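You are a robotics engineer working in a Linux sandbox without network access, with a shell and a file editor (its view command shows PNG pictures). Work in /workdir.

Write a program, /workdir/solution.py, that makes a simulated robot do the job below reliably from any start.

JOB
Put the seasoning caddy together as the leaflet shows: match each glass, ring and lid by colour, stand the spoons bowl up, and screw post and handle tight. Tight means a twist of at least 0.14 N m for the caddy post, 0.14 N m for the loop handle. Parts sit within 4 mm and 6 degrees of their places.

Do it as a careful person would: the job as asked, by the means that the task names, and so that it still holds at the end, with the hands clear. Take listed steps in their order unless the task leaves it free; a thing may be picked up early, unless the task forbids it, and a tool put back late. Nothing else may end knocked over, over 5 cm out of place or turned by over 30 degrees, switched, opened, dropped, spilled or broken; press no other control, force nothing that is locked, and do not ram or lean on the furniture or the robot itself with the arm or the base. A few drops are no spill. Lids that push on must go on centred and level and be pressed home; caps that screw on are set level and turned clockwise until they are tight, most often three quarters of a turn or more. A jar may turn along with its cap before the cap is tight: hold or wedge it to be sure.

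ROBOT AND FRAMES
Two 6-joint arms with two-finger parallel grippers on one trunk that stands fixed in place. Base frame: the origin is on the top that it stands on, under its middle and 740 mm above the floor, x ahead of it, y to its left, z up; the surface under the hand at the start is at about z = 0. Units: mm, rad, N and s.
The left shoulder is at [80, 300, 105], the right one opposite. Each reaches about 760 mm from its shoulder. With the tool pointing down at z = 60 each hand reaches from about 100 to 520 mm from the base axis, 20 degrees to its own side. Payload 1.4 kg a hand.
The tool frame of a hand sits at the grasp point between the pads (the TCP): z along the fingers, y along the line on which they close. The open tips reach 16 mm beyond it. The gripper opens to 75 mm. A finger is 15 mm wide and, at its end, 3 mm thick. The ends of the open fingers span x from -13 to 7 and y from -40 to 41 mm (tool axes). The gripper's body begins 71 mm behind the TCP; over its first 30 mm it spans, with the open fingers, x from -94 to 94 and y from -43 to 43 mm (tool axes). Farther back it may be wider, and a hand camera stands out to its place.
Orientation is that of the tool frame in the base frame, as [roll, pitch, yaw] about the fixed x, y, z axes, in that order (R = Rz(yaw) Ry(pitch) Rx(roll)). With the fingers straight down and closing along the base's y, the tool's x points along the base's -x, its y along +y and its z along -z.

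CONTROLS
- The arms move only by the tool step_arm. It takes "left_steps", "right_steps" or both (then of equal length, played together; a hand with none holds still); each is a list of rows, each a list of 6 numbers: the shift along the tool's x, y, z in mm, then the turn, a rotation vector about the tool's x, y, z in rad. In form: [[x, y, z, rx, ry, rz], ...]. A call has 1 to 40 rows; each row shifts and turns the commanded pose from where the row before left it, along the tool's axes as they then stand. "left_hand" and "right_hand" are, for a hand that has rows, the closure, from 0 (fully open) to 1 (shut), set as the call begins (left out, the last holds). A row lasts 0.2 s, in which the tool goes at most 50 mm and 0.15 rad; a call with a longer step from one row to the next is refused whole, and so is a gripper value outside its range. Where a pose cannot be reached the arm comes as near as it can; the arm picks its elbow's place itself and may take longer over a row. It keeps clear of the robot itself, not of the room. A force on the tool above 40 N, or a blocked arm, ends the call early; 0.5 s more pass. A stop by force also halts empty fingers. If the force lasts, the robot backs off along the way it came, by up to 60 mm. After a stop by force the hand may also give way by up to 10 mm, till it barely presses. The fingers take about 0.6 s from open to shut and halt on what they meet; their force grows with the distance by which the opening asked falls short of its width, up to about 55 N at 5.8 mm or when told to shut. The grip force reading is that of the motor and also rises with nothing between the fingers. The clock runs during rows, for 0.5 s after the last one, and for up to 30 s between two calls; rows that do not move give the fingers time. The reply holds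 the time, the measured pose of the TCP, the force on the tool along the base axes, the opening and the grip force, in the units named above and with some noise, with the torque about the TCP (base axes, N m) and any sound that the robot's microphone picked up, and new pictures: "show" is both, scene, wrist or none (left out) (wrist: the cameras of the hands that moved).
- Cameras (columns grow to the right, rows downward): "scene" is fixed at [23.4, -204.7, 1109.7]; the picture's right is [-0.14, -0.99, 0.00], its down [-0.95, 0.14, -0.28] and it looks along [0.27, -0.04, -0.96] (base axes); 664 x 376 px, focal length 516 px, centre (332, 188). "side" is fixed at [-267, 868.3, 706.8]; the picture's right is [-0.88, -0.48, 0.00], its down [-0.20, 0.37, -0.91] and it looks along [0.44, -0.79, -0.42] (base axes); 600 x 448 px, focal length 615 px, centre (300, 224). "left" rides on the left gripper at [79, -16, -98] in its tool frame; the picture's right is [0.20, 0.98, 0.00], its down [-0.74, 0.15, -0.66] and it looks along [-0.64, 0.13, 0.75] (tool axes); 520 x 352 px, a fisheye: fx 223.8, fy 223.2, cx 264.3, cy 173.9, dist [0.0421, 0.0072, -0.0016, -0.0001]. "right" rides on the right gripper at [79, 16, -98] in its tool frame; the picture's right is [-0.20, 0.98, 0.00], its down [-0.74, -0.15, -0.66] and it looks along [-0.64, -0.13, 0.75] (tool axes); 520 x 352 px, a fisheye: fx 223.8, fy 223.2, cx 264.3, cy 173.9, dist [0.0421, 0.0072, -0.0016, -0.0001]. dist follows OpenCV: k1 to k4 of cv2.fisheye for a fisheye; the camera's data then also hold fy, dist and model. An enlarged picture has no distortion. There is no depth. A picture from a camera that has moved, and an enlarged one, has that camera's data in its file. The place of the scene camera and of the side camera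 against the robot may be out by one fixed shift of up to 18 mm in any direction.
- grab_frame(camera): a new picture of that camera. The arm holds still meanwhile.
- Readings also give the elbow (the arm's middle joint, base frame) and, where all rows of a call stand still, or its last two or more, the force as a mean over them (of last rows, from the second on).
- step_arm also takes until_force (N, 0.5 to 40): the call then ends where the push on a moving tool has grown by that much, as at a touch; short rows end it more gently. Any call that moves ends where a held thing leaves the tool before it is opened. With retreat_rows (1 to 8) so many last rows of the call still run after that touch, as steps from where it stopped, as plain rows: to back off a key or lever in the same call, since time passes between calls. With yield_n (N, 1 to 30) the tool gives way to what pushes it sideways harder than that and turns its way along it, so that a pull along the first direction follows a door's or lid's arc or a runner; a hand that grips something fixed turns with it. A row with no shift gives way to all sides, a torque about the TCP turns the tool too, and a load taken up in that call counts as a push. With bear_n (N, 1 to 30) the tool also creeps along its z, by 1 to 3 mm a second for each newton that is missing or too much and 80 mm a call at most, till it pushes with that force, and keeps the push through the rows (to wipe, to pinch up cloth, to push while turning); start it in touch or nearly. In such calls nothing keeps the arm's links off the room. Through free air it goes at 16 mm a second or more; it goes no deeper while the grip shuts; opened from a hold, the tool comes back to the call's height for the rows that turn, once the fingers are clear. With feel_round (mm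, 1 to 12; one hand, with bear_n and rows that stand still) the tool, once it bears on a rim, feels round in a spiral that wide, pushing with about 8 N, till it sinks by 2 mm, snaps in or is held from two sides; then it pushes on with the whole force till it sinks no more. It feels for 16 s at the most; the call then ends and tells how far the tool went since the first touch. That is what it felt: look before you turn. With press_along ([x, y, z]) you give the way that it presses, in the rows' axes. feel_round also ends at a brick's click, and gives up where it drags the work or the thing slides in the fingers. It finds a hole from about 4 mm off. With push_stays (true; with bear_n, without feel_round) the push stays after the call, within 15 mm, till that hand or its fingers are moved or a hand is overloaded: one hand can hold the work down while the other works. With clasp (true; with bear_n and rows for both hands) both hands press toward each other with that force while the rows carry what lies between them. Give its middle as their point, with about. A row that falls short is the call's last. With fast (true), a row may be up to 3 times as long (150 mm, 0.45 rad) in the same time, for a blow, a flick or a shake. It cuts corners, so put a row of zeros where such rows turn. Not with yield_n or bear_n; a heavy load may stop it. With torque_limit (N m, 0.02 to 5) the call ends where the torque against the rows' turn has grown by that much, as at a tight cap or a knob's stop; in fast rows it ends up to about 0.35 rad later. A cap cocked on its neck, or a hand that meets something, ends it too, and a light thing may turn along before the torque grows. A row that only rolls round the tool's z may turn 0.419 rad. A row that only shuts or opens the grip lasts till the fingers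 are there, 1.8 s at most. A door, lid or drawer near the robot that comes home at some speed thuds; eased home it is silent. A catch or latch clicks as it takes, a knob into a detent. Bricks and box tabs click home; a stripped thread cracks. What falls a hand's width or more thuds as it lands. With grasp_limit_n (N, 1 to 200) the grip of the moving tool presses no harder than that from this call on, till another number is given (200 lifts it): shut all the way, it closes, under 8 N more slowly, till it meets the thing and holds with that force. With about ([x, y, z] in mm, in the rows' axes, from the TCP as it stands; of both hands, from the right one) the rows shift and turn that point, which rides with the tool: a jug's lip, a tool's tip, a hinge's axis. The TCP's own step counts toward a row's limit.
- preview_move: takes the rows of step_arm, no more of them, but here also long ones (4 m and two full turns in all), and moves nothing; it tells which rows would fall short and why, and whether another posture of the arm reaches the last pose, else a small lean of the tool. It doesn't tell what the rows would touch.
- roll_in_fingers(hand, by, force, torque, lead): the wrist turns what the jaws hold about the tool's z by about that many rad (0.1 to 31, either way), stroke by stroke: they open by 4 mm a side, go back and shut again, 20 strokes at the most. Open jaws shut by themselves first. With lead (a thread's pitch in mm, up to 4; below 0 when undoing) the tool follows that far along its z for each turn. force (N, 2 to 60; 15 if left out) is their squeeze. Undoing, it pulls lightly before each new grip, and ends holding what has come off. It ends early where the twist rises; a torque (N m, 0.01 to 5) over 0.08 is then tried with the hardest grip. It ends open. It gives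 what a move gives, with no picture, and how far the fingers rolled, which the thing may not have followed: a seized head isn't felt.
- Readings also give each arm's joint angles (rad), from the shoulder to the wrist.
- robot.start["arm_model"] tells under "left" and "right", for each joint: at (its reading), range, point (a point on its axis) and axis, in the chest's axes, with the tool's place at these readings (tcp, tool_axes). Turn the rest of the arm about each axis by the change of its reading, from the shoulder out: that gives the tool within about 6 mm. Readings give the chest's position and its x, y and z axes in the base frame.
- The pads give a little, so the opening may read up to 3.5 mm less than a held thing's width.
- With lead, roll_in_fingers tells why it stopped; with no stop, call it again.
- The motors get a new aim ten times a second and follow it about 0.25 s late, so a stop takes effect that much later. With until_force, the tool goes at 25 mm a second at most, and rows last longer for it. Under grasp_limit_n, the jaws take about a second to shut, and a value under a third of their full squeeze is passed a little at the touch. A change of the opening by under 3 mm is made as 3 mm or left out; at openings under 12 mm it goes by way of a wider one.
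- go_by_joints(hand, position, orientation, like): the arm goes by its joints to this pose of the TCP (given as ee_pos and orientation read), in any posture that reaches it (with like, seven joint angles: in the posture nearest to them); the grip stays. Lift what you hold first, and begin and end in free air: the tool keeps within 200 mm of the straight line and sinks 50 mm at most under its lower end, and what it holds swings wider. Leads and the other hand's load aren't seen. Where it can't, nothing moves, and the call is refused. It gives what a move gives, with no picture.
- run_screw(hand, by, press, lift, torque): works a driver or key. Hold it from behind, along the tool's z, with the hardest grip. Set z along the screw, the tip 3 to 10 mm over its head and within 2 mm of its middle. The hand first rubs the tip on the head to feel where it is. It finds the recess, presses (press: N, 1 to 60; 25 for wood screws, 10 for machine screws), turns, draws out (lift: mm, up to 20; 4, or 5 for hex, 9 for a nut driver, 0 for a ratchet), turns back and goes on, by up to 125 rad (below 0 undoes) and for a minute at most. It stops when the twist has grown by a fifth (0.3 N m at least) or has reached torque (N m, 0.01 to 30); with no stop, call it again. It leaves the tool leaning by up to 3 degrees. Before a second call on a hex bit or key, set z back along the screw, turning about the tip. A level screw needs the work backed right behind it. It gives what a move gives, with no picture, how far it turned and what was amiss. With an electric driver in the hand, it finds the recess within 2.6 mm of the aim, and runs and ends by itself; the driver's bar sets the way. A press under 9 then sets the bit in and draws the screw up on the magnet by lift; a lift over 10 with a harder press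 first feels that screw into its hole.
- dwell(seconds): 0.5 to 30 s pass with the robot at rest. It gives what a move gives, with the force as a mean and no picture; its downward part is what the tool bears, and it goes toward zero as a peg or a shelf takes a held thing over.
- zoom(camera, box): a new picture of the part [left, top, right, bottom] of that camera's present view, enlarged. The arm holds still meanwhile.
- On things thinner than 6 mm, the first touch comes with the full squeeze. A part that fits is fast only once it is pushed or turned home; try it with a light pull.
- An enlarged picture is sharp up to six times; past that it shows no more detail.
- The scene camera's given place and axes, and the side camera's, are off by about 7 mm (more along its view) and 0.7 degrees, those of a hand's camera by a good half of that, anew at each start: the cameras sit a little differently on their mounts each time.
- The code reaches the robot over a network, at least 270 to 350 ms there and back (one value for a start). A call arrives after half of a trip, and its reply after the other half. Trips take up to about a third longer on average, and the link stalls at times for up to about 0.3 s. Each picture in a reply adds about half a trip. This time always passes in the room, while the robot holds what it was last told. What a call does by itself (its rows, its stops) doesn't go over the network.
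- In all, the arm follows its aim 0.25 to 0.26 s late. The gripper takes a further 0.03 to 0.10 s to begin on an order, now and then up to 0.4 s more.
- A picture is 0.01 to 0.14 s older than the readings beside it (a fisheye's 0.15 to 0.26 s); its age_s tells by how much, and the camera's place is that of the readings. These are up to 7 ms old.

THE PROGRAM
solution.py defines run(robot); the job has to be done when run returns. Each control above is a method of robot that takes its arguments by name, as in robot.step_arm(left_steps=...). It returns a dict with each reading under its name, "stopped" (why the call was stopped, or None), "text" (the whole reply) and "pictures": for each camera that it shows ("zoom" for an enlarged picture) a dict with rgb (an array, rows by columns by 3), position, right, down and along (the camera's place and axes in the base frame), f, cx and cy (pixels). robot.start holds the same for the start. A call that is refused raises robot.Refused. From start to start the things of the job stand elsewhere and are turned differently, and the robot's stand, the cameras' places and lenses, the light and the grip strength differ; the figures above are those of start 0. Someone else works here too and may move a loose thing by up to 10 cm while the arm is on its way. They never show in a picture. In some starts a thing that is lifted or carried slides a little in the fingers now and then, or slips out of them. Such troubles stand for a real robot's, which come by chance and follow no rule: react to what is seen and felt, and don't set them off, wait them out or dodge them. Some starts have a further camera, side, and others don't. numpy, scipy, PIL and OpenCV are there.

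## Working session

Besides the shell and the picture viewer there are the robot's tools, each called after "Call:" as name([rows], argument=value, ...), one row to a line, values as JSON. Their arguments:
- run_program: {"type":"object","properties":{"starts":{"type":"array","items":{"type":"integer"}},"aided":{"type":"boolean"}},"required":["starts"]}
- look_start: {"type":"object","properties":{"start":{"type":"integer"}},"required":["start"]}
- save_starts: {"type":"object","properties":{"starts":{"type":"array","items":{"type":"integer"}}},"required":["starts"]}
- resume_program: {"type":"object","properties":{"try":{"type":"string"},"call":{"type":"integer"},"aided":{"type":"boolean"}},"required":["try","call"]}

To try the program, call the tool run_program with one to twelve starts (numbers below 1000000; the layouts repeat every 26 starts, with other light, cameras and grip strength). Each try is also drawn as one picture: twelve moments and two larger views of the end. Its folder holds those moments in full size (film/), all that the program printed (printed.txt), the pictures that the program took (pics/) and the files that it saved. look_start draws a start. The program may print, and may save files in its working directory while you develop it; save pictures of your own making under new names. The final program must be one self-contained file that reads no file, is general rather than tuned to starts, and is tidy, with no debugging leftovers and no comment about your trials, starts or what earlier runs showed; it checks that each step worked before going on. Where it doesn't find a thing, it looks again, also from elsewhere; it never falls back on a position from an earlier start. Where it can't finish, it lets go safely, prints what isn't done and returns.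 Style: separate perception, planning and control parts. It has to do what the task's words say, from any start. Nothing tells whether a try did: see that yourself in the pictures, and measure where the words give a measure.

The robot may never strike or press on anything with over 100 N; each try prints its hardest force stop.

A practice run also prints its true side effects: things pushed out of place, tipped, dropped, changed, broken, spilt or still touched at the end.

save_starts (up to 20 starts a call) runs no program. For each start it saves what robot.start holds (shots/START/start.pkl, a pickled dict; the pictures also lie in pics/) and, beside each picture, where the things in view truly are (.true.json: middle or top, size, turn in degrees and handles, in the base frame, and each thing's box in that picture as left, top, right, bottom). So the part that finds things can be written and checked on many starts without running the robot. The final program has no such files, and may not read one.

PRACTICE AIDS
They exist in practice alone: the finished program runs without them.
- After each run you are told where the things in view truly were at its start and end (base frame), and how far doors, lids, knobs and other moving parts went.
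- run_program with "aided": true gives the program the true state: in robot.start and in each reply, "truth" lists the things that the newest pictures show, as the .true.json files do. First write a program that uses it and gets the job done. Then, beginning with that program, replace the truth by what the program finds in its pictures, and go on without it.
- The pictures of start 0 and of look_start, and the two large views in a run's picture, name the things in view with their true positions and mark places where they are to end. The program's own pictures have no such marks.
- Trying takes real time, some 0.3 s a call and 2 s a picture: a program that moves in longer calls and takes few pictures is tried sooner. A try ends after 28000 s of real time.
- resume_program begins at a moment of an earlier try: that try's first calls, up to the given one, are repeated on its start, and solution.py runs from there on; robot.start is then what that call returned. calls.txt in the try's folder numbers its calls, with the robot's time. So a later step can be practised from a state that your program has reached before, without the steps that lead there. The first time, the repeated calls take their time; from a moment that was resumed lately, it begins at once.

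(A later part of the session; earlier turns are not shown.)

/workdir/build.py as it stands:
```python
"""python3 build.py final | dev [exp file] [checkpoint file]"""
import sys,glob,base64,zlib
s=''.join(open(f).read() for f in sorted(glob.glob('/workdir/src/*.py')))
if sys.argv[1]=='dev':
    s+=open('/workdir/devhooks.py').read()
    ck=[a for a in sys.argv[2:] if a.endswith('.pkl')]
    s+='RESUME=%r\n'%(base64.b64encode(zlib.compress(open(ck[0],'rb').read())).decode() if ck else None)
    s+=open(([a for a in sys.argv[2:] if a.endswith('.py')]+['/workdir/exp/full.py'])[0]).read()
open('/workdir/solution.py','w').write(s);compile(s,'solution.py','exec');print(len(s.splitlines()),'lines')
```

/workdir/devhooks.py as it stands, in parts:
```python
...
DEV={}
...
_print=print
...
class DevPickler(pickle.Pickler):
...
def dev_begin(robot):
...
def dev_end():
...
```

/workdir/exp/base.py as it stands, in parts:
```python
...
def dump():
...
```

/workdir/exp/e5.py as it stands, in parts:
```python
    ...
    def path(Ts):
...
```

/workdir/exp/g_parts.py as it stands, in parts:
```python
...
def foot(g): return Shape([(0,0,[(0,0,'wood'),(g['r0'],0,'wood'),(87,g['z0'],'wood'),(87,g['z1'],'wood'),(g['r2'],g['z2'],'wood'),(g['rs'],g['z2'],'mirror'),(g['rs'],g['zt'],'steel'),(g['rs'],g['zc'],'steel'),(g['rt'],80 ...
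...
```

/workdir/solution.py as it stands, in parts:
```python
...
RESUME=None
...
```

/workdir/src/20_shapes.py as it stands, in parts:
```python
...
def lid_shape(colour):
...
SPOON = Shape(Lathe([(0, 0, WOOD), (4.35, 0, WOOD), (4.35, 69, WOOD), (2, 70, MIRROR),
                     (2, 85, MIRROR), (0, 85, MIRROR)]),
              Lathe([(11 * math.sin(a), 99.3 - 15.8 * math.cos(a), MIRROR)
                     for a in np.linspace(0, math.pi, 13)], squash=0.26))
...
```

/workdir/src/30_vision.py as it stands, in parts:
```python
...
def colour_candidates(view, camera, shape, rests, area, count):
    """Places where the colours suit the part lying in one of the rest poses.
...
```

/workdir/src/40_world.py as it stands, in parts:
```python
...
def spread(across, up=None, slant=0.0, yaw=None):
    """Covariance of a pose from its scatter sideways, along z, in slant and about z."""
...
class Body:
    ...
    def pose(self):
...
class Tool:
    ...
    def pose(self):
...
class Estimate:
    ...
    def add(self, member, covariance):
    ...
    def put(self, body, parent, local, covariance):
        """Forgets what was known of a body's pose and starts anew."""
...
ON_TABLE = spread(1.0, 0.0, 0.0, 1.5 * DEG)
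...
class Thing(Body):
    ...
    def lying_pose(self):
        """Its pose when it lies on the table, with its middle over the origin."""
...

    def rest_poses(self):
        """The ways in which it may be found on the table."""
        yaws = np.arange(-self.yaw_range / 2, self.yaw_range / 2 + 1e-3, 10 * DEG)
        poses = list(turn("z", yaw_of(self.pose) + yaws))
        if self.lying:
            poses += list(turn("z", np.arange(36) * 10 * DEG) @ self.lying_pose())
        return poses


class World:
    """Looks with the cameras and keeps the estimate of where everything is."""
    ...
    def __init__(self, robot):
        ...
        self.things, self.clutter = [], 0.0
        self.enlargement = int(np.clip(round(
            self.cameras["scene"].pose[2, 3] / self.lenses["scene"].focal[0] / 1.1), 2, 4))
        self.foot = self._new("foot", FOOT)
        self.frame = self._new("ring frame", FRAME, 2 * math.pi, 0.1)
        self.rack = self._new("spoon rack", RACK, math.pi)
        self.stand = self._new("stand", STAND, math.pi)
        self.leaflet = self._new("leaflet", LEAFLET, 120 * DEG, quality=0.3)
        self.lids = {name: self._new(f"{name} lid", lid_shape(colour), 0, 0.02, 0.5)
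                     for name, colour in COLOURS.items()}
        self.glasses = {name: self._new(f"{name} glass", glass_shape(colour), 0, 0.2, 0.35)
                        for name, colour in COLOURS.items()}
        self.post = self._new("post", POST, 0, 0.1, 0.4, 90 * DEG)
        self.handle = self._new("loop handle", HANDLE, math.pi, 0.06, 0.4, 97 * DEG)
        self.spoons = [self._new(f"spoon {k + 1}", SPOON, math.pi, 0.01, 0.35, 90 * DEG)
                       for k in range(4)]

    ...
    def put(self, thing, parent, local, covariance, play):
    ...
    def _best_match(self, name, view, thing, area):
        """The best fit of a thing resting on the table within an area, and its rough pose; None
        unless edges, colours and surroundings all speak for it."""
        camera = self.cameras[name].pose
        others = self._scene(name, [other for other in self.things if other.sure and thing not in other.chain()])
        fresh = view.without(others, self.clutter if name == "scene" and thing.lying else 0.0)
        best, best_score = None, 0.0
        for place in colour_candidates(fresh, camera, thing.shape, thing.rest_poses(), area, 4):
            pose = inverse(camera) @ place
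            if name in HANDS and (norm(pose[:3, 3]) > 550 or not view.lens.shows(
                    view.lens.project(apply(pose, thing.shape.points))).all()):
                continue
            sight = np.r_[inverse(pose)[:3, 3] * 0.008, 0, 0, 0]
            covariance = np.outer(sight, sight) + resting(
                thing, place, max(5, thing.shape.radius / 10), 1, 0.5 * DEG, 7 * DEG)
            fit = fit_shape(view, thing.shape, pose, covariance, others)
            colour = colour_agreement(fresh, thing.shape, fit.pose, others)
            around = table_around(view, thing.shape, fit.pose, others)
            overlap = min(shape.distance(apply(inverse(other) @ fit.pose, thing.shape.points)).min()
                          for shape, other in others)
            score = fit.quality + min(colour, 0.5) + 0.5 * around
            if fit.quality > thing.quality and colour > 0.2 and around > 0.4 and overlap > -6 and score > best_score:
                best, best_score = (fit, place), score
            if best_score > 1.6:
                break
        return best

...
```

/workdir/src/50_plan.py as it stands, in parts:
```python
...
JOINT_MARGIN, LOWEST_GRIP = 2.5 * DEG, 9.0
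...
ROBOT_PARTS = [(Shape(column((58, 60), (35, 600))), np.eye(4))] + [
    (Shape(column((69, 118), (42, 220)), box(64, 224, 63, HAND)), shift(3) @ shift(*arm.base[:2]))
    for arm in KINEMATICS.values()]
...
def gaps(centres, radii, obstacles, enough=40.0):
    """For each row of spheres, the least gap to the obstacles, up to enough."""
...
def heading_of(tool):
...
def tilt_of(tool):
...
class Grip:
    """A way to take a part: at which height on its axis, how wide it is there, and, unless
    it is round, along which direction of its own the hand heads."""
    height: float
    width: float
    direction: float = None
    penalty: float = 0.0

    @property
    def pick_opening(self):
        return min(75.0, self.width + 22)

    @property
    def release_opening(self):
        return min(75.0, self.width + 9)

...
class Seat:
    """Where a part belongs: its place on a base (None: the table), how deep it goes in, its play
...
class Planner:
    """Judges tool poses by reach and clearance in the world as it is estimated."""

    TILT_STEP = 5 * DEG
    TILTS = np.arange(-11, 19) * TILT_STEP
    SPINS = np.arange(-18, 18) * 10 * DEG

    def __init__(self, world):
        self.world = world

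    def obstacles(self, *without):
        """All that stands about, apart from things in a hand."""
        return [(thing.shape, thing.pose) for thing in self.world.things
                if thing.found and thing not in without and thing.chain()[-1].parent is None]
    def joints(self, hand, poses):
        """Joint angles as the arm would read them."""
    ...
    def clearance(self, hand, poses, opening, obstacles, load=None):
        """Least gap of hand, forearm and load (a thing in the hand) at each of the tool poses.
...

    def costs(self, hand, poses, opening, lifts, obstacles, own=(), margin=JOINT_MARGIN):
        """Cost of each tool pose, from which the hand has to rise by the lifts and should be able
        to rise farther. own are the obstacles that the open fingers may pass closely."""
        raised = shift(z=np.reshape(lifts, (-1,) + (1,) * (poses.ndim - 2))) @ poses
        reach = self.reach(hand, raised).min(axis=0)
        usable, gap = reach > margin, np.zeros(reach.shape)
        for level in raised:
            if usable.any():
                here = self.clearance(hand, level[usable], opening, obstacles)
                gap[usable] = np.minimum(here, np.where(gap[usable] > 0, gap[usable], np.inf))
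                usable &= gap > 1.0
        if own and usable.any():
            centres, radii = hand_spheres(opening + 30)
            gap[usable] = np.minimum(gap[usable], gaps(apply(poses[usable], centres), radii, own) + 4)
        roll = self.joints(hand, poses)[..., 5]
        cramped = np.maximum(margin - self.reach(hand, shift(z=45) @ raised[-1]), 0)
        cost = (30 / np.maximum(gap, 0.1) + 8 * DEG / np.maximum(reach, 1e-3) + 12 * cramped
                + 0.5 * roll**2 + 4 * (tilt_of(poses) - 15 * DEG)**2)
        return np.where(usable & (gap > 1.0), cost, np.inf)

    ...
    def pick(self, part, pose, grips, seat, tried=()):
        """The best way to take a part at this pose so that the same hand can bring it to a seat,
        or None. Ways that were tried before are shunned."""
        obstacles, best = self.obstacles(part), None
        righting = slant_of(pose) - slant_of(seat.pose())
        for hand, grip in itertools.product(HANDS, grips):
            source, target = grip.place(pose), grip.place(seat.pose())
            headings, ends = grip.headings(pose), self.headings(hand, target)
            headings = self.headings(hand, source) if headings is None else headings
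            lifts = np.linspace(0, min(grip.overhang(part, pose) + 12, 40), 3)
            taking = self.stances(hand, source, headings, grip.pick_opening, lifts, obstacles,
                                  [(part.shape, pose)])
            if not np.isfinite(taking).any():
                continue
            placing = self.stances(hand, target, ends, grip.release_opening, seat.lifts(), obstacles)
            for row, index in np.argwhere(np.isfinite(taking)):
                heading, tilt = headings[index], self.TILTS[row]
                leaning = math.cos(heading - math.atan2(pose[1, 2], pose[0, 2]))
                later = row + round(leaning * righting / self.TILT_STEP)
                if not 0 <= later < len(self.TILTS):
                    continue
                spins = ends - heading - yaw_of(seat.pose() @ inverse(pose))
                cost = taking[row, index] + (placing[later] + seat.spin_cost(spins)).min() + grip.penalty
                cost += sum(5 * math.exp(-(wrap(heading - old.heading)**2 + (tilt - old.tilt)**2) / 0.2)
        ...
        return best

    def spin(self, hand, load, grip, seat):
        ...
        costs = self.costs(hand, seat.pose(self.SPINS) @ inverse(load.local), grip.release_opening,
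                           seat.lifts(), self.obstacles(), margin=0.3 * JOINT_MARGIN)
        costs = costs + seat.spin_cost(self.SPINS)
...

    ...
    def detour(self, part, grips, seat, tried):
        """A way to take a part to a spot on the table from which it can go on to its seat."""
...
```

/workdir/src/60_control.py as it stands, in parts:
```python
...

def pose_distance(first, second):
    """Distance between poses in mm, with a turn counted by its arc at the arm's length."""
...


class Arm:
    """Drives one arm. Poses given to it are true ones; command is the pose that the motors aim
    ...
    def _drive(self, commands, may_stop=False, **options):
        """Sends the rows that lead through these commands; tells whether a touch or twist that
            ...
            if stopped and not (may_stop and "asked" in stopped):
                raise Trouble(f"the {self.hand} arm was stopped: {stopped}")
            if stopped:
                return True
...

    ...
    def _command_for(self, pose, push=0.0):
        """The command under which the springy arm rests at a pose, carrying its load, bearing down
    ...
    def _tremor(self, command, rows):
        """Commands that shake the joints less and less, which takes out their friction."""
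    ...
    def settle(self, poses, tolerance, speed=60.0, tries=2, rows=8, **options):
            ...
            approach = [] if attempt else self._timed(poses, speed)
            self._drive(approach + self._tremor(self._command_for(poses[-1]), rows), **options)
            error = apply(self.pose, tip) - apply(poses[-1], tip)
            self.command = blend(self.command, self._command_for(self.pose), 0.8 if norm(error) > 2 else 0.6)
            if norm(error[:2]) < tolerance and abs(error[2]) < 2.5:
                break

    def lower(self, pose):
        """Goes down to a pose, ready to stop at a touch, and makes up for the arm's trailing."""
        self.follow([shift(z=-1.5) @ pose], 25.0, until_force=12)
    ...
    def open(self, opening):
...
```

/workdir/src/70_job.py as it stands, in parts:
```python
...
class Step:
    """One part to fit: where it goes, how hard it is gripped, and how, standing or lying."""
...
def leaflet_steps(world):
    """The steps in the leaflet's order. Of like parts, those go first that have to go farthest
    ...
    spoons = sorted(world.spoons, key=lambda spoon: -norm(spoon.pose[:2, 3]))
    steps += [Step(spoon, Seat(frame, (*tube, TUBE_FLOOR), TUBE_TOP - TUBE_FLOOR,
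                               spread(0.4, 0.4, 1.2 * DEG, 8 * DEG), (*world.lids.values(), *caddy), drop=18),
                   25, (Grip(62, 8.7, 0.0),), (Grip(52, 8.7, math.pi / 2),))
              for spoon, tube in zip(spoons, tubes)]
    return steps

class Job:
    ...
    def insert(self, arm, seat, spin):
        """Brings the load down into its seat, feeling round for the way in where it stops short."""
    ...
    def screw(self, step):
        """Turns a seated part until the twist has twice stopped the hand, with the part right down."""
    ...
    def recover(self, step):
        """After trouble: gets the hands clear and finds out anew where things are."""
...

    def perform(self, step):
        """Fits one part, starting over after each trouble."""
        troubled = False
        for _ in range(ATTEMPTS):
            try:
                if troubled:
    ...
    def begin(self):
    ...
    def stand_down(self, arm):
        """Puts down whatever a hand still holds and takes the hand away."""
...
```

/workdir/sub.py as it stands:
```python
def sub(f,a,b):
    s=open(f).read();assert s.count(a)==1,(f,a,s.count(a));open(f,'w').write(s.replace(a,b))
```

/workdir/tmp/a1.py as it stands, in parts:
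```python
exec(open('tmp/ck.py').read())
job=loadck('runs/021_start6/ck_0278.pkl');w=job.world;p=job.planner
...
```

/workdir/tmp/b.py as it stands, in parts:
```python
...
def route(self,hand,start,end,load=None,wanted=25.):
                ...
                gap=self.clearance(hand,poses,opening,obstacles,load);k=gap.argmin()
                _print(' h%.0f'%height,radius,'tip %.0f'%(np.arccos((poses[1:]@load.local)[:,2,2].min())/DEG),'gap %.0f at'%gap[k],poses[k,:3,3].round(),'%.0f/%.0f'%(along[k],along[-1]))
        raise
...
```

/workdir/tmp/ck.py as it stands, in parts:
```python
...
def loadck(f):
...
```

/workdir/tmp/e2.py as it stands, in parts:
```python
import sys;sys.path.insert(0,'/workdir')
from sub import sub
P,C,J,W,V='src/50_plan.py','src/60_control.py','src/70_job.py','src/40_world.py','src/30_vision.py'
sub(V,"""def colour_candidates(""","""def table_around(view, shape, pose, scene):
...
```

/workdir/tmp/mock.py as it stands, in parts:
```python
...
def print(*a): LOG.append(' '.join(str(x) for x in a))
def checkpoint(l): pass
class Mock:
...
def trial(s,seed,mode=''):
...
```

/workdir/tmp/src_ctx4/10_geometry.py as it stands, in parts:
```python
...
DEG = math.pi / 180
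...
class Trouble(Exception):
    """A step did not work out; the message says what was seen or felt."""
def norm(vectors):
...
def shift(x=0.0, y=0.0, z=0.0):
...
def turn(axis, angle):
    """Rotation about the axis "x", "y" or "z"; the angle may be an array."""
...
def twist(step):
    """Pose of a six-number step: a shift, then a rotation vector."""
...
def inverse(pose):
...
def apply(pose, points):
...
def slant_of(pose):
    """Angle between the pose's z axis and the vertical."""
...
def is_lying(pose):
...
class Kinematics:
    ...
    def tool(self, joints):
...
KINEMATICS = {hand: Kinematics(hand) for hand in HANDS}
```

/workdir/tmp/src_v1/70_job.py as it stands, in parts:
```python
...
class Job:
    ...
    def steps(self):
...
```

```bash
cd /workdir && python3 - <<'E'
import sys;sys.path.insert(0,'/workdir')
from sub import sub
sub('src/40_world.py',"if fit.quality > thing.quality and colour > 0.2 and around > 0.4 and overlap > -6 and score > best_score:",
"if min(fit.quality, around) > thing.quality and colour > 0.2 and overlap > -6 and score > best_score:")
sub('src/40_world.py',"lid_shape(colour), 0, 0.02, 0.5)","lid_shape(colour), 0, 0.02, 0.42)")
E
(python3 tmp/mock.py "range(13)" "[1]" > tmp/mock1.txt 2>&1 &); timeout 570 python3 tmp/mock.py "range(13)" "[2]" > tmp/mock2.txt 2>&1; sleep 5; cat tmp/mock1.txt tmp/mock2.txt | cut -c1-600
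```

```text
0 1 OK t1023 rf:r25 g9 | p:l40 g11 | gg:r15 g16 | rg:r10 g15 | yg:l30 g16 | wg:r30 g11 | yl:r15 g12 | gl:r15 g11 | rl:r20 g11 | wl:r15 g12 | lh:l45 g28 | s4:r-35 g3(release red lid [ -3 -11  -1] h-70) | s3:r40 g1(release yellow lid [  4 -12  -1] h10) | s2:r30 g3(release loop handle [-84  25 -62] h50) | s1:r30 g5 | rev g34
1 1 OK t1025 rf:r20 g9 | p:l30 g11 | yg:l25 g15 | gg:r10 g17 | rg:r10 g13 | wg:r25 g-1(line_up own) | yl:r20 g11 | gl:r-5 g1(approach own) | rl:r15 g12 | wl:r15 g12 | lh:l40 g28 | s4:r30 g1(line_up loop handle [ -3  32 -79] h60) | s3:r40 g1(release yellow lid [  4 -12  -1] h20) | s2:r30 g3(release loop handle [-84  25 -62] h50) | s1:r30 g5 | rev g36
2 1 OK t982 rf:l20 g9 | p:l20 g10 | gg:r20 g14 | rg:r30 g16 | wg:r20 g14 | yg:r45 g5 | gl:r25 g6 | rl:r20 g8 | wl:r15 g10 | yl:l-10 g8 | lh:l30 g27 | s4:r30 g2(line_up yellow lid [ 5 -6 10] h-0) | s3:r25 g1(line_up loop handle [ -3  32 -79] h60) | s2:r30 g5 | s1:r30 g3(release loop handle [-84  25 -62] h50) | rev g38
3 1 OK t1009 rf:l20 g9 | p:l20 g11 | gg:r25 g11 | rg:r30 g14 | wg:r20 g13 | yg:l30 g11 | gl:l35 g4 | rl:r20 g7 | wl:r20 g8 | yl:l15 g10 | lh:l30 g27 | s4:r35 g2(line_up red lid [ 5  6 10] h70) | s3:r35 g0(line_up yellow lid [ 5 -6 10] h20) | s2:r30 g2(release loop handle [-84  25 -62] h60) | s1:r30 g5 | rev g32
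4 1 OK t1008 rf:r25 g9 | p:l35 g10 | yg:l25 g15 | gg:r15 g16 | rg:r30 g11 | wg:r30 g12 | yl:r30 g8 | gl:r15 g8 | rl:r20 g9 | wl:r15 g12 | lh:l40 g27 | s4:r25 g2(line_up loop handle [ -3  32 -79] h60) | s3:r35 g2(line_up yellow lid [ 5 -6 10] h20) | s2:r30 g3(release loop handle [-84  25 -62] h60) | s1:r25 g4 | rev g24
5 1 OK t1023 rf:l35 g9 | p:l30 g10 | yg:l20 g13 | gg:r15 g14 | rg:r30 g16 | wg:r30 g11 | yl:r15 g11 | gl:r15 g10 | rl:r15 g11 | wl:r15 g12 | lh:l40 g28 | s4:r20 g2(line_up loop handle [ -3  32 -79] h50) | s3:r10 g3(release green lid [  4 -11   5] h50) | s2:r30 g3(release loop handle [-84  25 -62] h50) | s1:r30 g5 | rev g32
6 1 OK t1021 rf:l20 g9 | p:l20 g11 | gg:r20 g14 | rg:r30 g14 | yg:l20 g14 | wg:r30 g11 | gl:r25 g0(approach own) | rl:r20 g8 | yl:l15 g10 | wl:r20 g9 | lh:l30 g25 | s4:r25 g-0(line_up loop handle [ -3  32 -79] h60) | s3:r40 g0(line_up yellow lid [ 5 -6 10] h20) | s2:r30 g2(release loop handle [-84  25 -62] h60) | s1:r30 g5 | rev g31
7 1 OK t1035 rf:l20 g9 | p:l20 g11 | gg:r25 g12 | rg:r30 g16 | yg:l20 g14 | wg:r30 g11 | gl:l35 g4 | rl:r20 g7 | yl:l20 g5 | wl:r20 g8 | lh:l30 g26 | s4:r40 g0(line_up yellow lid [ 5 -6 10] h10) | s3:r35 g0(line_up red lid [ 5  6 10] h70) | s2:r30 g5 | s1:r30 g2(release loop handle [-84  25 -62] h50) | rev g40
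8 1 OK t1044 rf:r25 g9 | p:l35 g10 | yg:l25 g15 | gg:r15 g11 | rg:r15 g14 | wg:r30 g11 | yl:r20 g10 | gl:r15 g9 | rl:r15 g10 | wl:r15 g11 | lh:l45 g28 | s4:r35 g1(line_up loop handle [-19  32 -79] h70) | s3:r40 g1(line_up yellow lid [ 5 -6 10] h40) | s2:r30 g4 | s1:r30 g5 | rev g20
9 1 OK t1029 rf:l35 g9 | p:l35 g10 | yg:l25 g15 | gg:r15 g13 | rg:r30 g13 | wg:r30 g12 | yl:r20 g10 | gl:r15 g6 | rl:r20 g9 | wl:r15 g12 | lh:l45 g27 | s4:r15 g4 | s3:r40 g1(line_up yellow lid [ 5 -6 10] h20) | s2:r30 g3(release loop handle [-84  25 -62] h50) | s1:r30 g5 | rev g31
10 1 OK t998 rf:l15 g9 | p:l20 g10 | gg:l15 g13 | rg:r30 g15 | wg:r20 g15 | yg:l25 g10 | gl:l25 g7 | rl:r20 g8 | wl:r20 g9 | yl:l15 g11 | lh:l25 g27 | s4:r35 g1(line_up yellow lid [ 5 -6 10] h10) | s3:r35 g-0(line_up red lid [ 5  6 10] h70) | s2:r30 g5 | s1:r30 g2(release loop handle [-84  25 -62] h50) | rev g40
11 1 OK t1014 rf:l15 g9 | p:l20 g10 | gg:r20 g14 | rg:r25 g15 | wg:r20 g14 | yg:l25 g9 | gl:l35 g6 | rl:r20 g8 | wl:r15 g10 | yl:l15 g8 | lh:l25 g28 | s4:r-30 r30 r30 g1(insert loop handle [-35 -32 -79] h10) ['Trouble: there is no place for the spoon 4.'] at [299.52  91.42  19.  ] | s3:r20 g1(line_up loop handle [ -3  32 -79] h50) | s2:r30 g5 | s1:r30 g3(release loop handle [-84  25 -62] h50) | rev g27
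12 1 OK t995 rf:r15 g9 | p:r40 g11 | yg:l20 g14 | gg:r0 g-4(approach own) | rg:r10 g15 | wg:r25 g11 | yl:r20 g11 | gl:r10 g12 | rl:r15 g12 | wl:r15 g12 | lh:l40 g22 | s4:r35 g1(release red lid [ 4 12 -1] h80) | s3:r15 g4 | s2:r30 g5 | s1:r30 g3(release loop handle [-84 -25 -62] h30) | rev g36
0 2 OK t1036 rf:r25 g9 | p:l40 g11 | gg:r10 g11 | rg:r15 g14 | yg:r20 g13 | wg:r30 g10 | yl:r15 g12 | gl:r15 g11 | rl:r20 g11 | wl:r15 g12 | lh:l50 g28 | s4:r55 r50 r50 g1(release red lid [ 4 12 -1] h60) ['Trouble: there is no place for the spoon 4.'] at [ 372.26 -188.88   19.  ] | s3:r40 g2(release yellow lid [  4 -12  -1] h30) | s2:r30 g3(release loop handle [-84  25 -62] h60) | s1:r25 g3(release loop handle [-84 -25 -62] h40) | rev g20
1 2 OK t1024 rf:r20 g9 | p:l25 g11 | yg:l20 g14 | gg:r10 g17 | rg:r5 g15 | wg:r25 g10 | yl:r25 g11 | gl:r-5 g-1(approach own) | rl:r15 g12 | wl:r15 g12 | lh:l35 g28 | s4:r30 g1(line_up loop handle [ -3  32 -79] h60) | s3:r40 g1(release yellow lid [  4 -12  -1] h20) | s2:r30 g3(release loop handle [-84  25 -62] h50) | s1:r30 g5 | rev g36
2 2 FAIL t941 rf:l20 g9 | p:l20 g10 | gg:r25 g12 | rg:r30 g14 | wg:r20 g13 | yg:r40 g5 | gl:r25 g6 | rl:r20 g8 | wl:r20 g9 | yl:l-25 g8 | lh:l30 g25 | s4: g35 ['Trouble: no hand can bring the spoon 4 to its place.'] at [ 490.89 -316.01    5.  ] | s3:r25 g-0(line_up loop handle [ -3  32 -79] h60) | s2:r30 g5 | s1:r30 g2(release loop handle [-84  25 -62] h60) | rev g40
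3 2 OK t996 rf:l20 g9 | p:l20 g11 | gg:r25 g11 | rg:r30 g15 | wg:r20 g13 | yg:l30 g11 | gl:l35 g4 | rl:r20 g7 | wl:r20 g8 | yl:l15 g10 | lh:l30 g27 | s4:r35 g1(line_up red lid [ 5  6 10] h70) | s3:r40 g0(line_up yellow lid [ 5 -6 10] h20) | s2:r30 g3(release loop handle [-84  25 -62] h60) | s1:r30 g5 | rev g40
4 2 OK t1028 rf:r25 g9 | p:l35 g10 | yg:l25 g15 | gg:r15 g13 | rg:r30 g12 | wg:r30 g12 | yl:l25 g1(approach own) | gl:r15 g6 | rl:r20 g9 | wl:r15 g12 | lh:l45 g27 | s4:r15 g4 | s3:r40 g1(line_up yellow lid [ 5 -6 10] h20) | s2:r30 g3(release loop handle [-84  25 -62] h50) | s1:r30 g5 | rev g32
5 2 OK t1025 rf:l30 g9 | p:l30 g10 | yg:l20 g14 | gg:r10 g14 | rg:r30 g15 | wg:r30 g12 | yl:r15 g11 | gl:r15 g10 | rl:r15 g11 | wl:r15 g12 | lh:l40 g28 | s4:r20 g1(line_up loop handle [ -3  32 -79] h50) | s3:r10 g3(release green lid [  4 -11   5] h50) | s2:r30 g3(release loop handle [-84  25 -62] h50) | s1:r30 g5 | rev g34
6 2 OK t1009 rf:l20 g9 | p:l20 g10 | gg:r20 g14 | rg:r30 g14 | yg:l20 g14 | wg:r30 g11 | gl:r25 g2(approach own) | rl:r20 g8 | yl:l15 g10 | wl:r15 g10 | lh:l25 g27 | s4:r40 g0(line_up yellow lid [ 5 -6 10] h20) | s3:r25 g-0(line_up loop handle [ -3  32 -79] h60) | s2:r30 g5 | s1:r30 g2(release loop handle [-84  25 -62] h60) | rev g40
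7 2 OK t1009 rf:l20 g9 | p:l20 g11 | gg:l30 g15 | rg:r35 g13 | wg:r20 g15 | yg:l25 g10 | gl:l35 g4 | rl:r25 g6 | wl:r20 g8 | yl:l15 g6 | lh:l30 g27 | s4:r35 g1(line_up loop handle [ -3  32 -79] h70) | s3:r40 g0(line_up yellow lid [ 5 -6 10] h30) | s2:r30 g3(release loop handle [-84  25 -62] h60) | s1:r30 g5 | rev g32
8 2 OK t1038 rf:r25 g9 | p:l30 g10 | yg:l25 g14 | gg:r15 g16 | rg:r20 g13 | wg:r30 g12 | yl:r20 g10 | gl:r15 g1(approach own) | rl:r20 g9 | wl:r15 g11 | lh:l40 g27 | s4:r40 g2(release red lid [ 4 12 -1] h70) | s3:r40 g1(line_up yellow lid [ 5 -6 10] h30) | s2:r30 g4 | s1:r30 g5 | rev g25
9 2 OK t1026 rf:l35 g9 | p:l35 g10 | yg:l25 g15 | gg:r15 g13 | rg:r35 g12 | wg:r30 g12 | yl:r20 g10 | gl:r15 g7 | rl:r20 g9 | wl:r15 g12 | lh:l40 g27 | s4:r20 g1(line_up loop handle [ -3  32 -79] h60) | s3:r40 g1(line_up yellow lid [ 5 -6 10] h30) | s2:r30 g3(release loop handle [-84  25 -62] h60) | s1:r30 g5 | rev g25
10 2 OK t1006 rf:l15 g9 | p:l15 g10 | gg:l15 g15 | rg:r30 g16 | wg:r20 g14 | yg:l25 g9 | gl:l30 g7 | rl:r20 g8 | wl:r15 g10 | yl:l15 g11 | lh:l25 g28 | s4:r35 g1(line_up yellow lid [ 5 -6 10] h20) | s3:r30 g1(line_up red lid [ 5  6 10] h70) | s2:r30 g5 | s1:r30 g2(release loop handle [-84  25 -62] h60) | rev g40
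11 2 OK t983 rf:l15 g9 | p:l20 g10 | gg:r20 g14 | rg:r25 g15 | wg:r20 g14 | yg:l30 g11 | gl:l40 g5 | rl:r20 g8 | wl:r15 g10 | yl:l15 g5 | lh:l25 g28 | s4:r30 g2(insert loop handle [-35 -32 -79] h10) | s3:r20 g1(line_up loop handle [ -3  32 -79] h50) | s2:r30 g5 | s1:r30 g3(release loop handle [-84  25 -62] h50) | rev g32
12 2 OK t1056 rf:r15 g9 | p:r40 g11 | yg:l20 g14 | gg:r-25 r-25 r-25 r15 g-9(approach own) ['Trouble: no clear way for the right arm.'] at [ 315.12 -108.21   16.  ] | rg:r10 g15 | wg:r25 g10 | yl:r15 g12 | gl:r15 g11 | rl:r15 g12 | wl:r15 g12 | lh:l40 g21 | s4:r45 g2(insert green lid [ 4 -7 -1] h-50) | s3:r20 g3(release green lid [  4 -11   5] h60) | s2:r30 g5 | s1:r30 g4 | rev g29
```

```bash
cd /workdir && cat > tmp/e3.py <<'E'
import sys;sys.path.insert(0,'/workdir')
from sub import sub
P,C,J,W,V='src/50_plan.py','src/60_control.py','src/70_job.py','src/40_world.py','src/30_vision.py'
sub(P,"""    def costs(self, hand, poses, opening, lifts, obstacles, own=(), margin=JOINT_MARGIN):
        \"\"\"Cost of each tool pose, from which the hand has to rise by the lifts and should be able
        to rise farther. own are the obstacles that the open fingers may pass closely.\"\"\"
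        raised = shift(z=np.reshape(lifts, (-1,) + (1,) * (poses.ndim - 2))) @ poses
        reach = self.reach(hand, raised).min(axis=0)
        usable, gap = reach > margin, np.zeros(reach.shape)
        for level in raised:
            if usable.any():
                here = self.clearance(hand, level[usable], opening, obstacles)
                gap[usable] = np.minimum(here, np.where(gap[usable] > 0, gap[usable], np.inf))
                usable &= gap > 1.0
""","""    def costs(self, hand, poses, opening, lifts, obstacles, own=(), lenient=False):
        \"\"\"Cost of each tool pose, from which the hand has to rise by the lifts and should be able
        to rise farther. own are the obstacles that the open fingers may pass closely.\"\"\"
        margin, grace = (0.3 * JOINT_MARGIN, 2.0) if lenient else (JOINT_MARGIN, 0.0)
        raised = shift(z=np.reshape(lifts, (-1,) + (1,) * (poses.ndim - 2))) @ poses
        reach = self.reach(hand, raised).min(axis=0)
        usable, gap = reach > margin, np.full(reach.shape, np.inf)
        for level in raised:
            if usable.any():
                here = self.clearance(hand, level[usable], opening, obstacles) + grace
                gap[usable] = np.minimum(here, gap[usable])
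                usable &= gap > 1.0
""")
sub(P,"self.obstacles(), margin=0.3 * JOINT_MARGIN)","self.obstacles(), lenient=True)")
sub(P,"SPINS = np.arange(-18, 18) * 10 * DEG","SPINS = np.arange(-36, 36) * 5 * DEG")
sub(J,"""(*world.lids.values(), *caddy), drop=18),
                   25, (Grip(62, 8.7, 0.0),), (Grip(52, 8.7, math.pi / 2),))""","""(*world.lids.values(), *caddy), drop=20),
                   25, by_the_handle, (Grip(52, 8.7, math.pi / 2),))""")
sub(J,"""    steps += [Step(spoon, Seat(frame""","""    by_the_handle = [Grip(65, 8.7, askew * DEG, (askew / 25)**2) for askew in (0, -18, 18, -34, 34)]
    steps += [Step(spoon, Seat(frame""")
E
python3 tmp/e3.py; cat > tmp/a2.py <<'E'
import sys;sys.argv=['x'];exec(open('tmp/mock.py').read().split("if __name__")[0])
_sa=Mock.step_arm
def sa(s,**kw):
    h='left' if 'left_steps' in kw else 'right';p0=s.pose[h];r=_sa(s,**kw)
    if s.step and s.step.part.name=='green glass':
        job=s.job;arm=job.arms[h];k=KINEMATICS[h];ps=[p0]
        for row in kw[h+'_steps']: ps.append(ps[-1]@twist(row))
        true=k.tool(k.joints(np.array(ps))+arm.tool.errors[:6]);g=job.planner.clearance(h,true,s.open[h],job.planner.obstacles(s.step.part),arm.load)
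        fn=[f.name+':'+str(f.lineno) for f in traceback.extract_stack() if '70_job' in f.filename][-1]
        _print(h,fn,len(ps),'end',true[-1][:3,3].round(),'h%.0f t%.0f'%(heading_of(true[-1])/DEG,tilt_of(true[-1])/DEG),'gap start %.0f min %.0f end %.0f'%(g[0],g.min(),g[-1]),'open %.0f'%s.open[h])
    if s.step and s.step.part.name=='red glass': _print('\n'.join(l for l in LOG if 'pick' in l or 'Tro' in l));sys.exit()
    return r
Mock.step_arm=sa
trial(12,2)
E
python3 tmp/a2.py | head -50
```

```text
left park:82 41 end [ 59. 602. 240.] h90 t28 gap start 20 min 20 end 40 open 63
left park:82 4 end [ 60. 600. 230.] h90 t25 gap start 40 min 40 end 40 open 63
right travel:90 14 end [ 227. -378.  148.] h-45 t-11 gap start 40 min 40 end 40 open 75
right approach:136 17 end [ 165. -333.   97.] h-45 t-25 gap start 40 min 4 end 12 open 75
right approach:141 8 end [ 165. -333.   68.] h-45 t-25 gap start 12 min 8 end 8 open 75
right take:159 2 end [ 165. -333.   68.] h-45 t-25 gap start 10 min 10 end 10 open 0
right take:159 2 end [ 165. -333.   68.] h-45 t-25 gap start 10 min 10 end 10 open 53
right take:163 6 end [ 165. -333.  113.] h-45 t-25 gap start -2 min -2 end 1 open 53
right back_off:313 2 end [ 165. -333.  113.] h-45 t-25 gap start 1 min 1 end 1 open 0
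right back_off:318 2 end [ 165. -333.  113.] h-45 t-25 gap start 21 min 21 end 21 open 16
right back_off:320 6 end [ 186. -345.  128.] h-45 t-18 gap start 21 min 21 end 40 open 16
right park:82 20 end [  60. -600.  230.] h-90 t25 gap start 40 min 40 end 40 open 16
right travel:90 19 end [ 245. -340.  147.] h-6 t-10 gap start 40 min 40 end 40 open 75
right travel:90 6 end [ 239. -309.  149.] h24 t-12 gap start 40 min 40 end 40 open 75
right approach:136 17 end [ 167. -325.   97.] h25 t-25 gap start 40 min -9 end 10 open 75
right approach:141 8 end [ 167. -325.   68.] h25 t-25 gap start 10 min 4 end 4 open 75
right take:159 2 end [ 167. -325.   68.] h25 t-25 gap start 6 min 6 end 6 open 0
right take:159 2 end [ 167. -325.   68.] h25 t-25 gap start 4 min 4 end 4 open 53
right take:163 6 end [ 167. -325.  113.] h25 t-25 gap start 2 min 2 end 5 open 53
right travel:90 41 end [ 365. -214.  172.] h120 t-25 gap start 5 min 5 end 40 open 53
right travel:90 29 end [224.  82.  92.] h165 t-25 gap start 40 min 30 end 30 open 53
right line_up:191 13 end [224.  82.  73.] h165 t-25 gap start 30 min -1 end 11 open 53
right insert:206 3 end [224.  82.  68.] h165 t-25 gap start 11 min 6 end 6 open 53
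right release:221 2 end [224.  82.  68.] h165 t-25 gap start 6 min 6 end 6 open 63
right withdraw:216 5 end [224.  82. 109.] h165 t-25 gap start 40 min 40 end 40 open 63
right travel:90 21 end [226.  64. 181.] h76 t15 gap start 40 min 40 end 40 open 75
right approach:136 15 end [229.  78.  99.] h76 t15 gap start 40 min 40 end 40 open 75
right approach:141 8 end [229.  78.  69.] h76 t15 gap start 40 min 40 end 40 open 75
right take:159 2 end [229.  78.  69.] h76 t15 gap start 40 min 40 end 40 open 0
right take:159 2 end [229.  78.  69.] h76 t15 gap start 40 min 40 end 40 open 53
right take:163 6 end [229.  78. 114.] h76 t15 gap start 6 min 6 end 40 open 53
right travel:90 20 end [324. -95. 145.] h26 t15 gap start 40 min 28 end 29 open 53
right line_up:191 13 end [ 313. -109.  126.] h26 t15 gap start 29 min -2 end 7 open 53
right insert:206 10 end [ 313. -109.   85.] h26 t15 gap start 7 min -8 end -5 open 53
right release:221 2 end [ 313. -109.   85.] h26 t15 gap start -5 min -5 end -5 open 63
right withdraw:216 5 end [ 313. -109.  126.] h26 t15 gap start 16 min 16 end 25 open 63
pick ring frame right Grip(height=43.5, width=27, direction=None, penalty=0.0) 43 15 6.8
pick post right Grip(height=32, width=22, direction=None, penalty=0.0) 77 40 4.7
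pick yellow glass left Grip(height=58, width=54, direction=None, penalty=0.0) -62 20 3.6
pick green glass right Grip(height=58, width=54, direction=None, penalty=0.0) -45 -25 12.2
Trouble: no clear way for the right arm.
pick green glass right Grip(height=58, width=54, direction=None, penalty=0.0) 25 -25 15.6
pick green glass right Grip(height=58, width=54, direction=None, penalty=0.0) 76 15 3.3
pick red glass right Grip(height=58, width=54, direction=None, penalty=0.0) -6 10 4.4
```

```bash
cd /workdir && grep -rh "robot's body\|meet the robot" runs/*/log.txt runs/*/printed.txt 2>/dev/null | cut -c1-330 | sed -E 's/\[[0-9]+\]//' | sort | uniq -c | sort -rn | head -6
```

```text
      1     TEXT left hand out of reach, approached as far as the arm can: row 5 (row 5: the arm would meet the robot's body; short by 4.0 mm and 0.0 rad)
```

```bash
cd /workdir && cat > tmp/e4.py <<'E'
import sys;sys.path.insert(0,'/workdir')
from sub import sub
P,C,J,W,V='src/50_plan.py','src/60_control.py','src/70_job.py','src/40_world.py','src/30_vision.py'
sub(C,"""def pose_distance(first""","""class OutOfReach(Trouble):
    \"\"\"The arm could not get to a pose.\"\"\"


def pose_distance(first""")
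sub(C,"""                raise Trouble(f"the {self.hand} arm was stopped: {stopped}")
""","""                kind = OutOfReach if stopped == "out of reach" else Trouble
                raise kind(f"the {self.hand} arm was stopped: {stopped}")
""")
sub(C,"""            self._drive(approach + self._tremor(self._command_for(poses[-1]), rows), **options)
""","""            try:
                self._drive(approach + self._tremor(self._command_for(poses[-1]), rows), **options)
            except OutOfReach:
                if pose_distance(self.pose, poses[-1]) > 20:
                    raise
                self.follow(poses[-1:], 60.0)
                return
""")
E
python3 tmp/e4.py; cat > exp/drop.py <<'E'
DROP={'post','loop handle','lid','spoon'}
def install_drops(job):
    rng=np.random.default_rng(int(abs(job.world.foot.pose[0,3])*100)%9973);dropped=DEV.setdefault('dropped',set())
    follow=Arm.follow
    def hooked(arm,poses,speed=150.,opening=None,**kw):
        p=arm.load
        if p is not None and speed==100 and not kw and any(k in p.name for k in DROP) and p.name not in dropped and not RESUME:
            dropped.add(p.name);far=[k for k in range(1,len(poses)-4) if norm(apply(poses[k+2]@p.local,p.shape.centre)[:2]-job.world.foot.pose[:2,3])>135]
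            if far:
                k=int(rng.choice(far));follow(arm,poses[:k+1],speed);arm.load=None
                follow(arm,poses[k:k+4],speed,min(75,arm.opening+14),steady=True);arm.open(0.);arm.load=p
                print('DROPPED',p.name,'at',apply(p.pose,p.shape.centre));checkpoint('dropped '+p.name)
                raise Trouble('dropped on purpose')
        return follow(arm,poses,speed,opening,**kw)
    Arm.follow=hooked
_scene_view=World.scene_view
def saving_scene_view(w):
    v=_scene_view(w);n=DEV['robot'].n
    cv2.imwrite(f'mosaic_{n:04d}.png',v.rgb[...,::-1])
    with open(f'pre_{n:04d}.pkl','wb') as f:
        pickle.dump((n,DEV['start0']),f);DevPickler(f).dump(DEV['job'])
    pickle.dump(dict(lens=vars(v.lens),table=v.table,truth=DEV['robot'].truth),open(f'mosaic_{n:04d}.pkl','wb'))
    return v
World.scene_view=saving_scene_view
def run(robot):
    job=dev_begin(robot)
    try:
        if not RESUME:
            job.begin();s=job.steps;lid=[x for x in s[6:10] if x.seat.base is s[2].part][0]
            job.steps=[s[0],s[1],s[2],lid,s[10],s[11],s[13]]
            for x in job.steps[-2:]: x.seat.landmarks=(lid.part,job.world.frame,job.world.foot)
        install_drops(job)
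        job.screw=lambda step:job.__class__.screw(job,step) if step.part is job.world.post else None
        del job.screw
        for k,step in enumerate(job.steps):
            if not step.done:
                checkpoint(f'{k} {step.part.name}')
                try:
                    if RESUME and any(a.load is not None for a in job.arms.values()): job.recover(step)
                    job.perform(step)
                except Trouble:
                    print(traceback.format_exc())
                    for arm in job.arms.values(): job.stand_down(arm)
        for arm in job.arms.values(): job.stand_down(arm)
        checkpoint('end')
    except Exception: print(traceback.format_exc())
    finally: dev_end()
E
python3 - <<'E'
import sys;sys.path.insert(0,'/workdir')
from sub import sub
sub('/workdir/exp/drop.py',"""        job.screw=lambda step:job.__class__.screw(job,step) if step.part is job.world.post else None
        del job.screw
""","""        screw=Job.screw;Job.screw=lambda job,step:screw(job,step) if step.part is job.world.post else None
""")
E
sed -i 's/^        if .torque_limit. in kw and/        if kw.get(h+"_hand")==1 and arm.load is not None: s.open[h]=arm.grip.width-1\n&/' tmp/mock.py
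(timeout 500 python3 tmp/mock.py "[2,0,11,12]" "[2]" f > tmp/mock1.txt 2>&1 &); timeout 500 python3 tmp/mock.py "[2,0,11,6]" "[1]" n > tmp/mock2.txt 2>&1; sleep 45; cat tmp/mock1.txt tmp/mock2.txt | cut -c1-900
```

```text
2 2 FAIL t1002 rf:l20 g9 | p:l-25 g3(approach yellow glass [-51 -38 -62] h-115) | gg:r25 g12 | rg:r30 g14 | wg:r20 g13 | yg:r40 g5 | gl:r25 g6 | rl:r20 g8 | wl:r20 g9 | yl:l-25 g8 | lh:l40 g9 | s4:r45 l-10 g-7(line_up own) | s3: g39 ['Trouble: no hand can bring the spoon 3 to its place.'] at [ 414.21 -111.83    3.77] | s2:r-15 g6 | s1:r-15 g5 | rev g40
0 2 FAIL t1013 rf:r25 g9 | p:l-10 g1(approach ring frame [-84  38 -62] h-143) | gg:r10 g14 | rg:r15 g14 | yg:r20 g13 | wg:r30 g12 | yl:r15 g12 | gl:r15 g11 | rl:r20 g11 | wl:r15 g12 | lh:r-30 g6 | s4: g35 ['Trouble: no hand can bring the spoon 4 to its place.'] at [ 441.03 -356.24    3.77] | s3:r5 l-10 g3(line_up own) | s2:r40 g2(line_up white lid [ 0 -5 14] h-100) | s1:r-25 g-5(line_up own) | rev g40
11 2 OK t1127 rf:l15 g9 | p:l-25 g8 | gg:r20 g14 | rg:r25 g15 | wg:r20 g14 | yg:l30 g12 | gl:l40 g5 | rl:r20 g8 | wl:r15 g10 | yl:l15 g5 | lh:l-25 g8 | s4:r5 l40 g3(approach own) | s3:r5 r45 g1(line_up red lid [-10  -5  -1] h-60) | s2:r45 g3(line_up own) ['Trouble: no clear way for the right arm.'] at [236.72  22.59  19.  ] | s1:r-15 g6 | rev g32
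2 1 OK t992 rf:l20 g9 | p:l20 g10 | gg:r20 g14 | rg:r30 g15 | wg:r20 g14 | yg:l30 g12 | gl:r25 g6 | rl:r20 g8 | wl:r15 g10 | yl:l15 g10 | lh:l30 g27 | s4:r40 g3(line_up yellow lid [ 5 -6 10] h15) | s3:r25 g1(line_up loop handle [ -3  32 -79] h60) | s2:r25 g5 | s1:r30 g5 | rev g38
0 1 OK t1019 rf:r25 g9 | p:l40 g11 | gg:r15 g13 | rg:r10 g15 | yg:l30 g14 | wg:r30 g12 | yl:r15 g12 | gl:r15 g11 | rl:r20 g11 | wl:r15 g12 | lh:l45 g28 | s4:r45 g4 | s3:r35 g4 | s2:r30 g5 | s1:r25 g4 | rev g25
11 1 OK t970 rf:l15 g9 | p:l20 g10 | gg:r20 g14 | rg:r25 g13 | wg:r20 g14 | yg:l25 g10 | gl:r25 g6 | rl:r20 g8 | wl:r20 g9 | yl:l15 g9 | lh:l25 g28 | s4:r35 g3(line_up yellow lid [ 5 -5 14] h10) | s3:r20 g3(line_up loop handle [ -3  32 -79] h55) | s2:r20 g4 | s1:r30 g4 | rev g27
6 1 OK t1021 rf:l20 g9 | p:l20 g11 | gg:r20 g14 | rg:r30 g15 | yg:l20 g14 | wg:r30 g11 | gl:r25 g0(approach own) | rl:r20 g8 | yl:l15 g10 | wl:r20 g9 | lh:l30 g26 | s4:r35 g3(line_up red lid [ 5  6 10] h70) | s3:r30 g2(line_up yellow lid [ 5 -5 14] h15) | s2:r30 g5 | s1:r25 g5 | rev g31
```

```bash
cd /workdir && cat > tmp/e5.py <<'E'
import sys;sys.path.insert(0,'/workdir')
from sub import sub
P,C,J,W,V='src/50_plan.py','src/60_control.py','src/70_job.py','src/40_world.py','src/30_vision.py'
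sub(P,"""    it is round, along which direction of its own the hand heads.\"\"\"
    height: float
    width: float
    direction: float = None
    penalty: float = 0.0
""","""    it is round, along which direction of its own the hand heads. barred is a range of tilts
    against that axis at which the fingers would shut on a wider piece of it.\"\"\"
    height: float
    width: float
    direction: float = None
    penalty: float = 0.0
    barred: tuple = (0.0, 0.0)
""")
sub(P,"""                if not 0 <= later < len(self.TILTS):
                    continue
""","""                if not 0 <= later < len(self.TILTS) or (
                        grip.barred[0] < tilt + leaning * slant_of(pose) < grip.barred[1]):
                    continue
""")
sub(J,"(Grip(52, 8.7, math.pi / 2),))","(Grip(52, 8.7, math.pi / 2, barred=(-20 * DEG, 52 * DEG)),))")
sub(J,"""    def perform(self, step):
""","""    def defer_fallen(self, step):
        \"\"\"A spoon that has fallen over waits for the last tube, which is the easiest to get at.\"\"\"
        for other in self.steps:
            if (other.part.shape is step.part.shape is SPOON and is_lying(step.part.pose) and not step.part.held
                    and not other.done and not is_lying(other.part.pose)):
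                step.part, other.part, step.tried = other.part, step.part, []

    def perform(self, step):
""")
sub(J,"""                troubled = False
                if not step.seat""","""                troubled = False
                self.defer_fallen(step)
                if not step.seat""")
sub(W,"""        for place in colour_candidates(fresh, camera, thing.shape, thing.rest_poses(), area, 4):
""","""        places = colour_candidates(fresh, camera, thing.shape, thing.rest_poses(), area, 4)
        for place in (way for place in places for way in thing.both_ways(place)):
""")
sub(W,"""            if best_score > 1.6:
""","""            if best_score > 1.6 and not thing.lying:
""")
sub(W,"""    def rest_poses(self):
""","""    def both_ways(self, pose):
        \"\"\"A pose and, if the thing lies in it, the same with its ends swapped.\"\"\"
        middle = shift(*apply(pose, self.shape.centre))
        return [pose, middle @ turn("z", math.pi) @ inverse(middle) @ pose][:1 + is_lying(pose)]

    def rest_poses(self):
""")
E
python3 tmp/e5.py; cat > tmp/a3.py <<'E'
exec(open('tmp/ck.py').read())
job=loadck(sys.argv[1]);w=job.world;p=job.planner
job.steps=[s for s in job.steps]
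step=job.steps[-1];part=step.part;fresh=leaflet_steps(w)[-1]
rng=np.random.default_rng(1)
for k in range(int(sys.argv[2])):
    for _ in range(200):
        a=apply(w.rack.pose,[rng.uniform(-90,90),0,0])[:2];c=a+rng.uniform(0,.9)*(w.foot.pose[:2,3]-a)+rng.normal(size=2)*30;yaw=rng.uniform(0,6.28)
        q=shift(*c)@turn('z',yaw)@part.lying_pose()
        if gaps(apply(q,part.shape.points)[None],0.,p.obstacles(part)+ROBOT_PARTS)[0]>5: w.put(part,None,q,spread(.1),ON_TABLE);break
    t0=time.time();pk=p.pick(part,part.pose,fresh.lying,step.seat);d=''
    f=lambda k:f'{k.hand} h{k.heading/DEG:.0f} t{k.tilt/DEG:.0f} c{k.cost:.0f}'
    if pk is None:
        try: pk,spot=p.detour(part,fresh.lying,step.seat,[]);d='detour '+f(p.pick(part,spot.pose(),fresh.lying,step.seat))
        except Trouble: d='FAIL'
    print(c.round(),'dir %.0f'%(math.atan2(q[1,2],q[0,2])/DEG),'gap %.0f'%gaps(apply(q,part.shape.points)[None],0.,p.obstacles(part))[0],pk and f(pk),d,'%.0fs'%(time.time()-t0),flush=True)
E
(timeout 400 python3 tmp/a3.py runs/021_start1/ck_0578.pkl 14 > tmp/o1.txt 2>&1 &); timeout 400 python3 tmp/a3.py runs/021_start6/ck_0626.pkl 14; sleep 10; echo; cat tmp/o1.txt
```

```text
[ 354. -110.] dir 22 gap 6 None FAIL 5s
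[ 370. -223.] dir 19 gap 40 right h19 t-15 c13  0s
[ 458. -283.] dir -104 gap 35 right h-104 t-15 c14  0s
[ 377. -212.] dir -101 gap 40 right h-101 t-20 c15  0s
[ 376. -256.] dir -155 gap 40 right h25 t40 c16  0s
[ 374. -348.] dir -103 gap 21 right h-103 t-15 c14  0s
[ 336. -294.] dir 122 gap 40 right h122 t-20 c15  0s
[ 323. -239.] dir -131 gap 40 right h49 t40 c16  0s
[ 315. -130.] dir 24 gap 7 right h24 t25 c7 detour right h-90 t-20 c14 2s
[ 420. -267.] dir -158 gap 36 right h22 t40 c16  0s
[ 333. -281.] dir -2 gap 40 right h-2 t-15 c13  0s
[ 323. -301.] dir 74 gap 40 right h74 t-15 c13  0s
[ 309. -186.] dir 71 gap 35 right h71 t-10 c17  0s
[ 345. -388.] dir 23 gap 28 right h23 t-15 c13  0s

[ 305. -232.] dir 22 gap 7 None FAIL 4s
[ 343. -344.] dir 19 gap 40 right h19 t10 c5 detour right h-90 t-30 c25 1s
[ 443. -400.] dir -104 gap 40 right h-104 t5 c7 detour right h-90 t-30 c25 1s
[ 349. -332.] dir -101 gap 40 right h-101 t-35 c24  0s
[ 347. -365.] dir -155 gap 40 right h25 t45 c25  0s
[ 354. -433.] dir -103 gap 14 right h-103 t10 c6 detour right h-90 t-30 c25 1s
[ 303. -385.] dir 122 gap 40 right h302 t45 c25  0s
[ 282. -337.] dir -131 gap 40 right h-131 t-35 c25  0s
[ 419. -469.] dir 4 gap 22 right h4 t10 c9 detour right h-90 t-30 c25 1s
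[ 397. -381.] dir -158 gap 40 right h22 t45 c25  0s
[ 300. -384.] dir -2 gap 40 right h-2 t10 c5 detour right h-90 t-30 c25 1s
[ 294. -385.] dir 74 gap 40 right h74 t-35 c24  0s
[ 265. -306.] dir 71 gap 29 right h71 t10 c6 detour right h-90 t-30 c25 1s
[ 331. -475.] dir 23 gap 7 right h23 t-15 c12 detour right h-90 t-30 c25 1s
```

```bash
cd /workdir && python3 build.py dev exp/drop.py
```

```text
2443 lines
```

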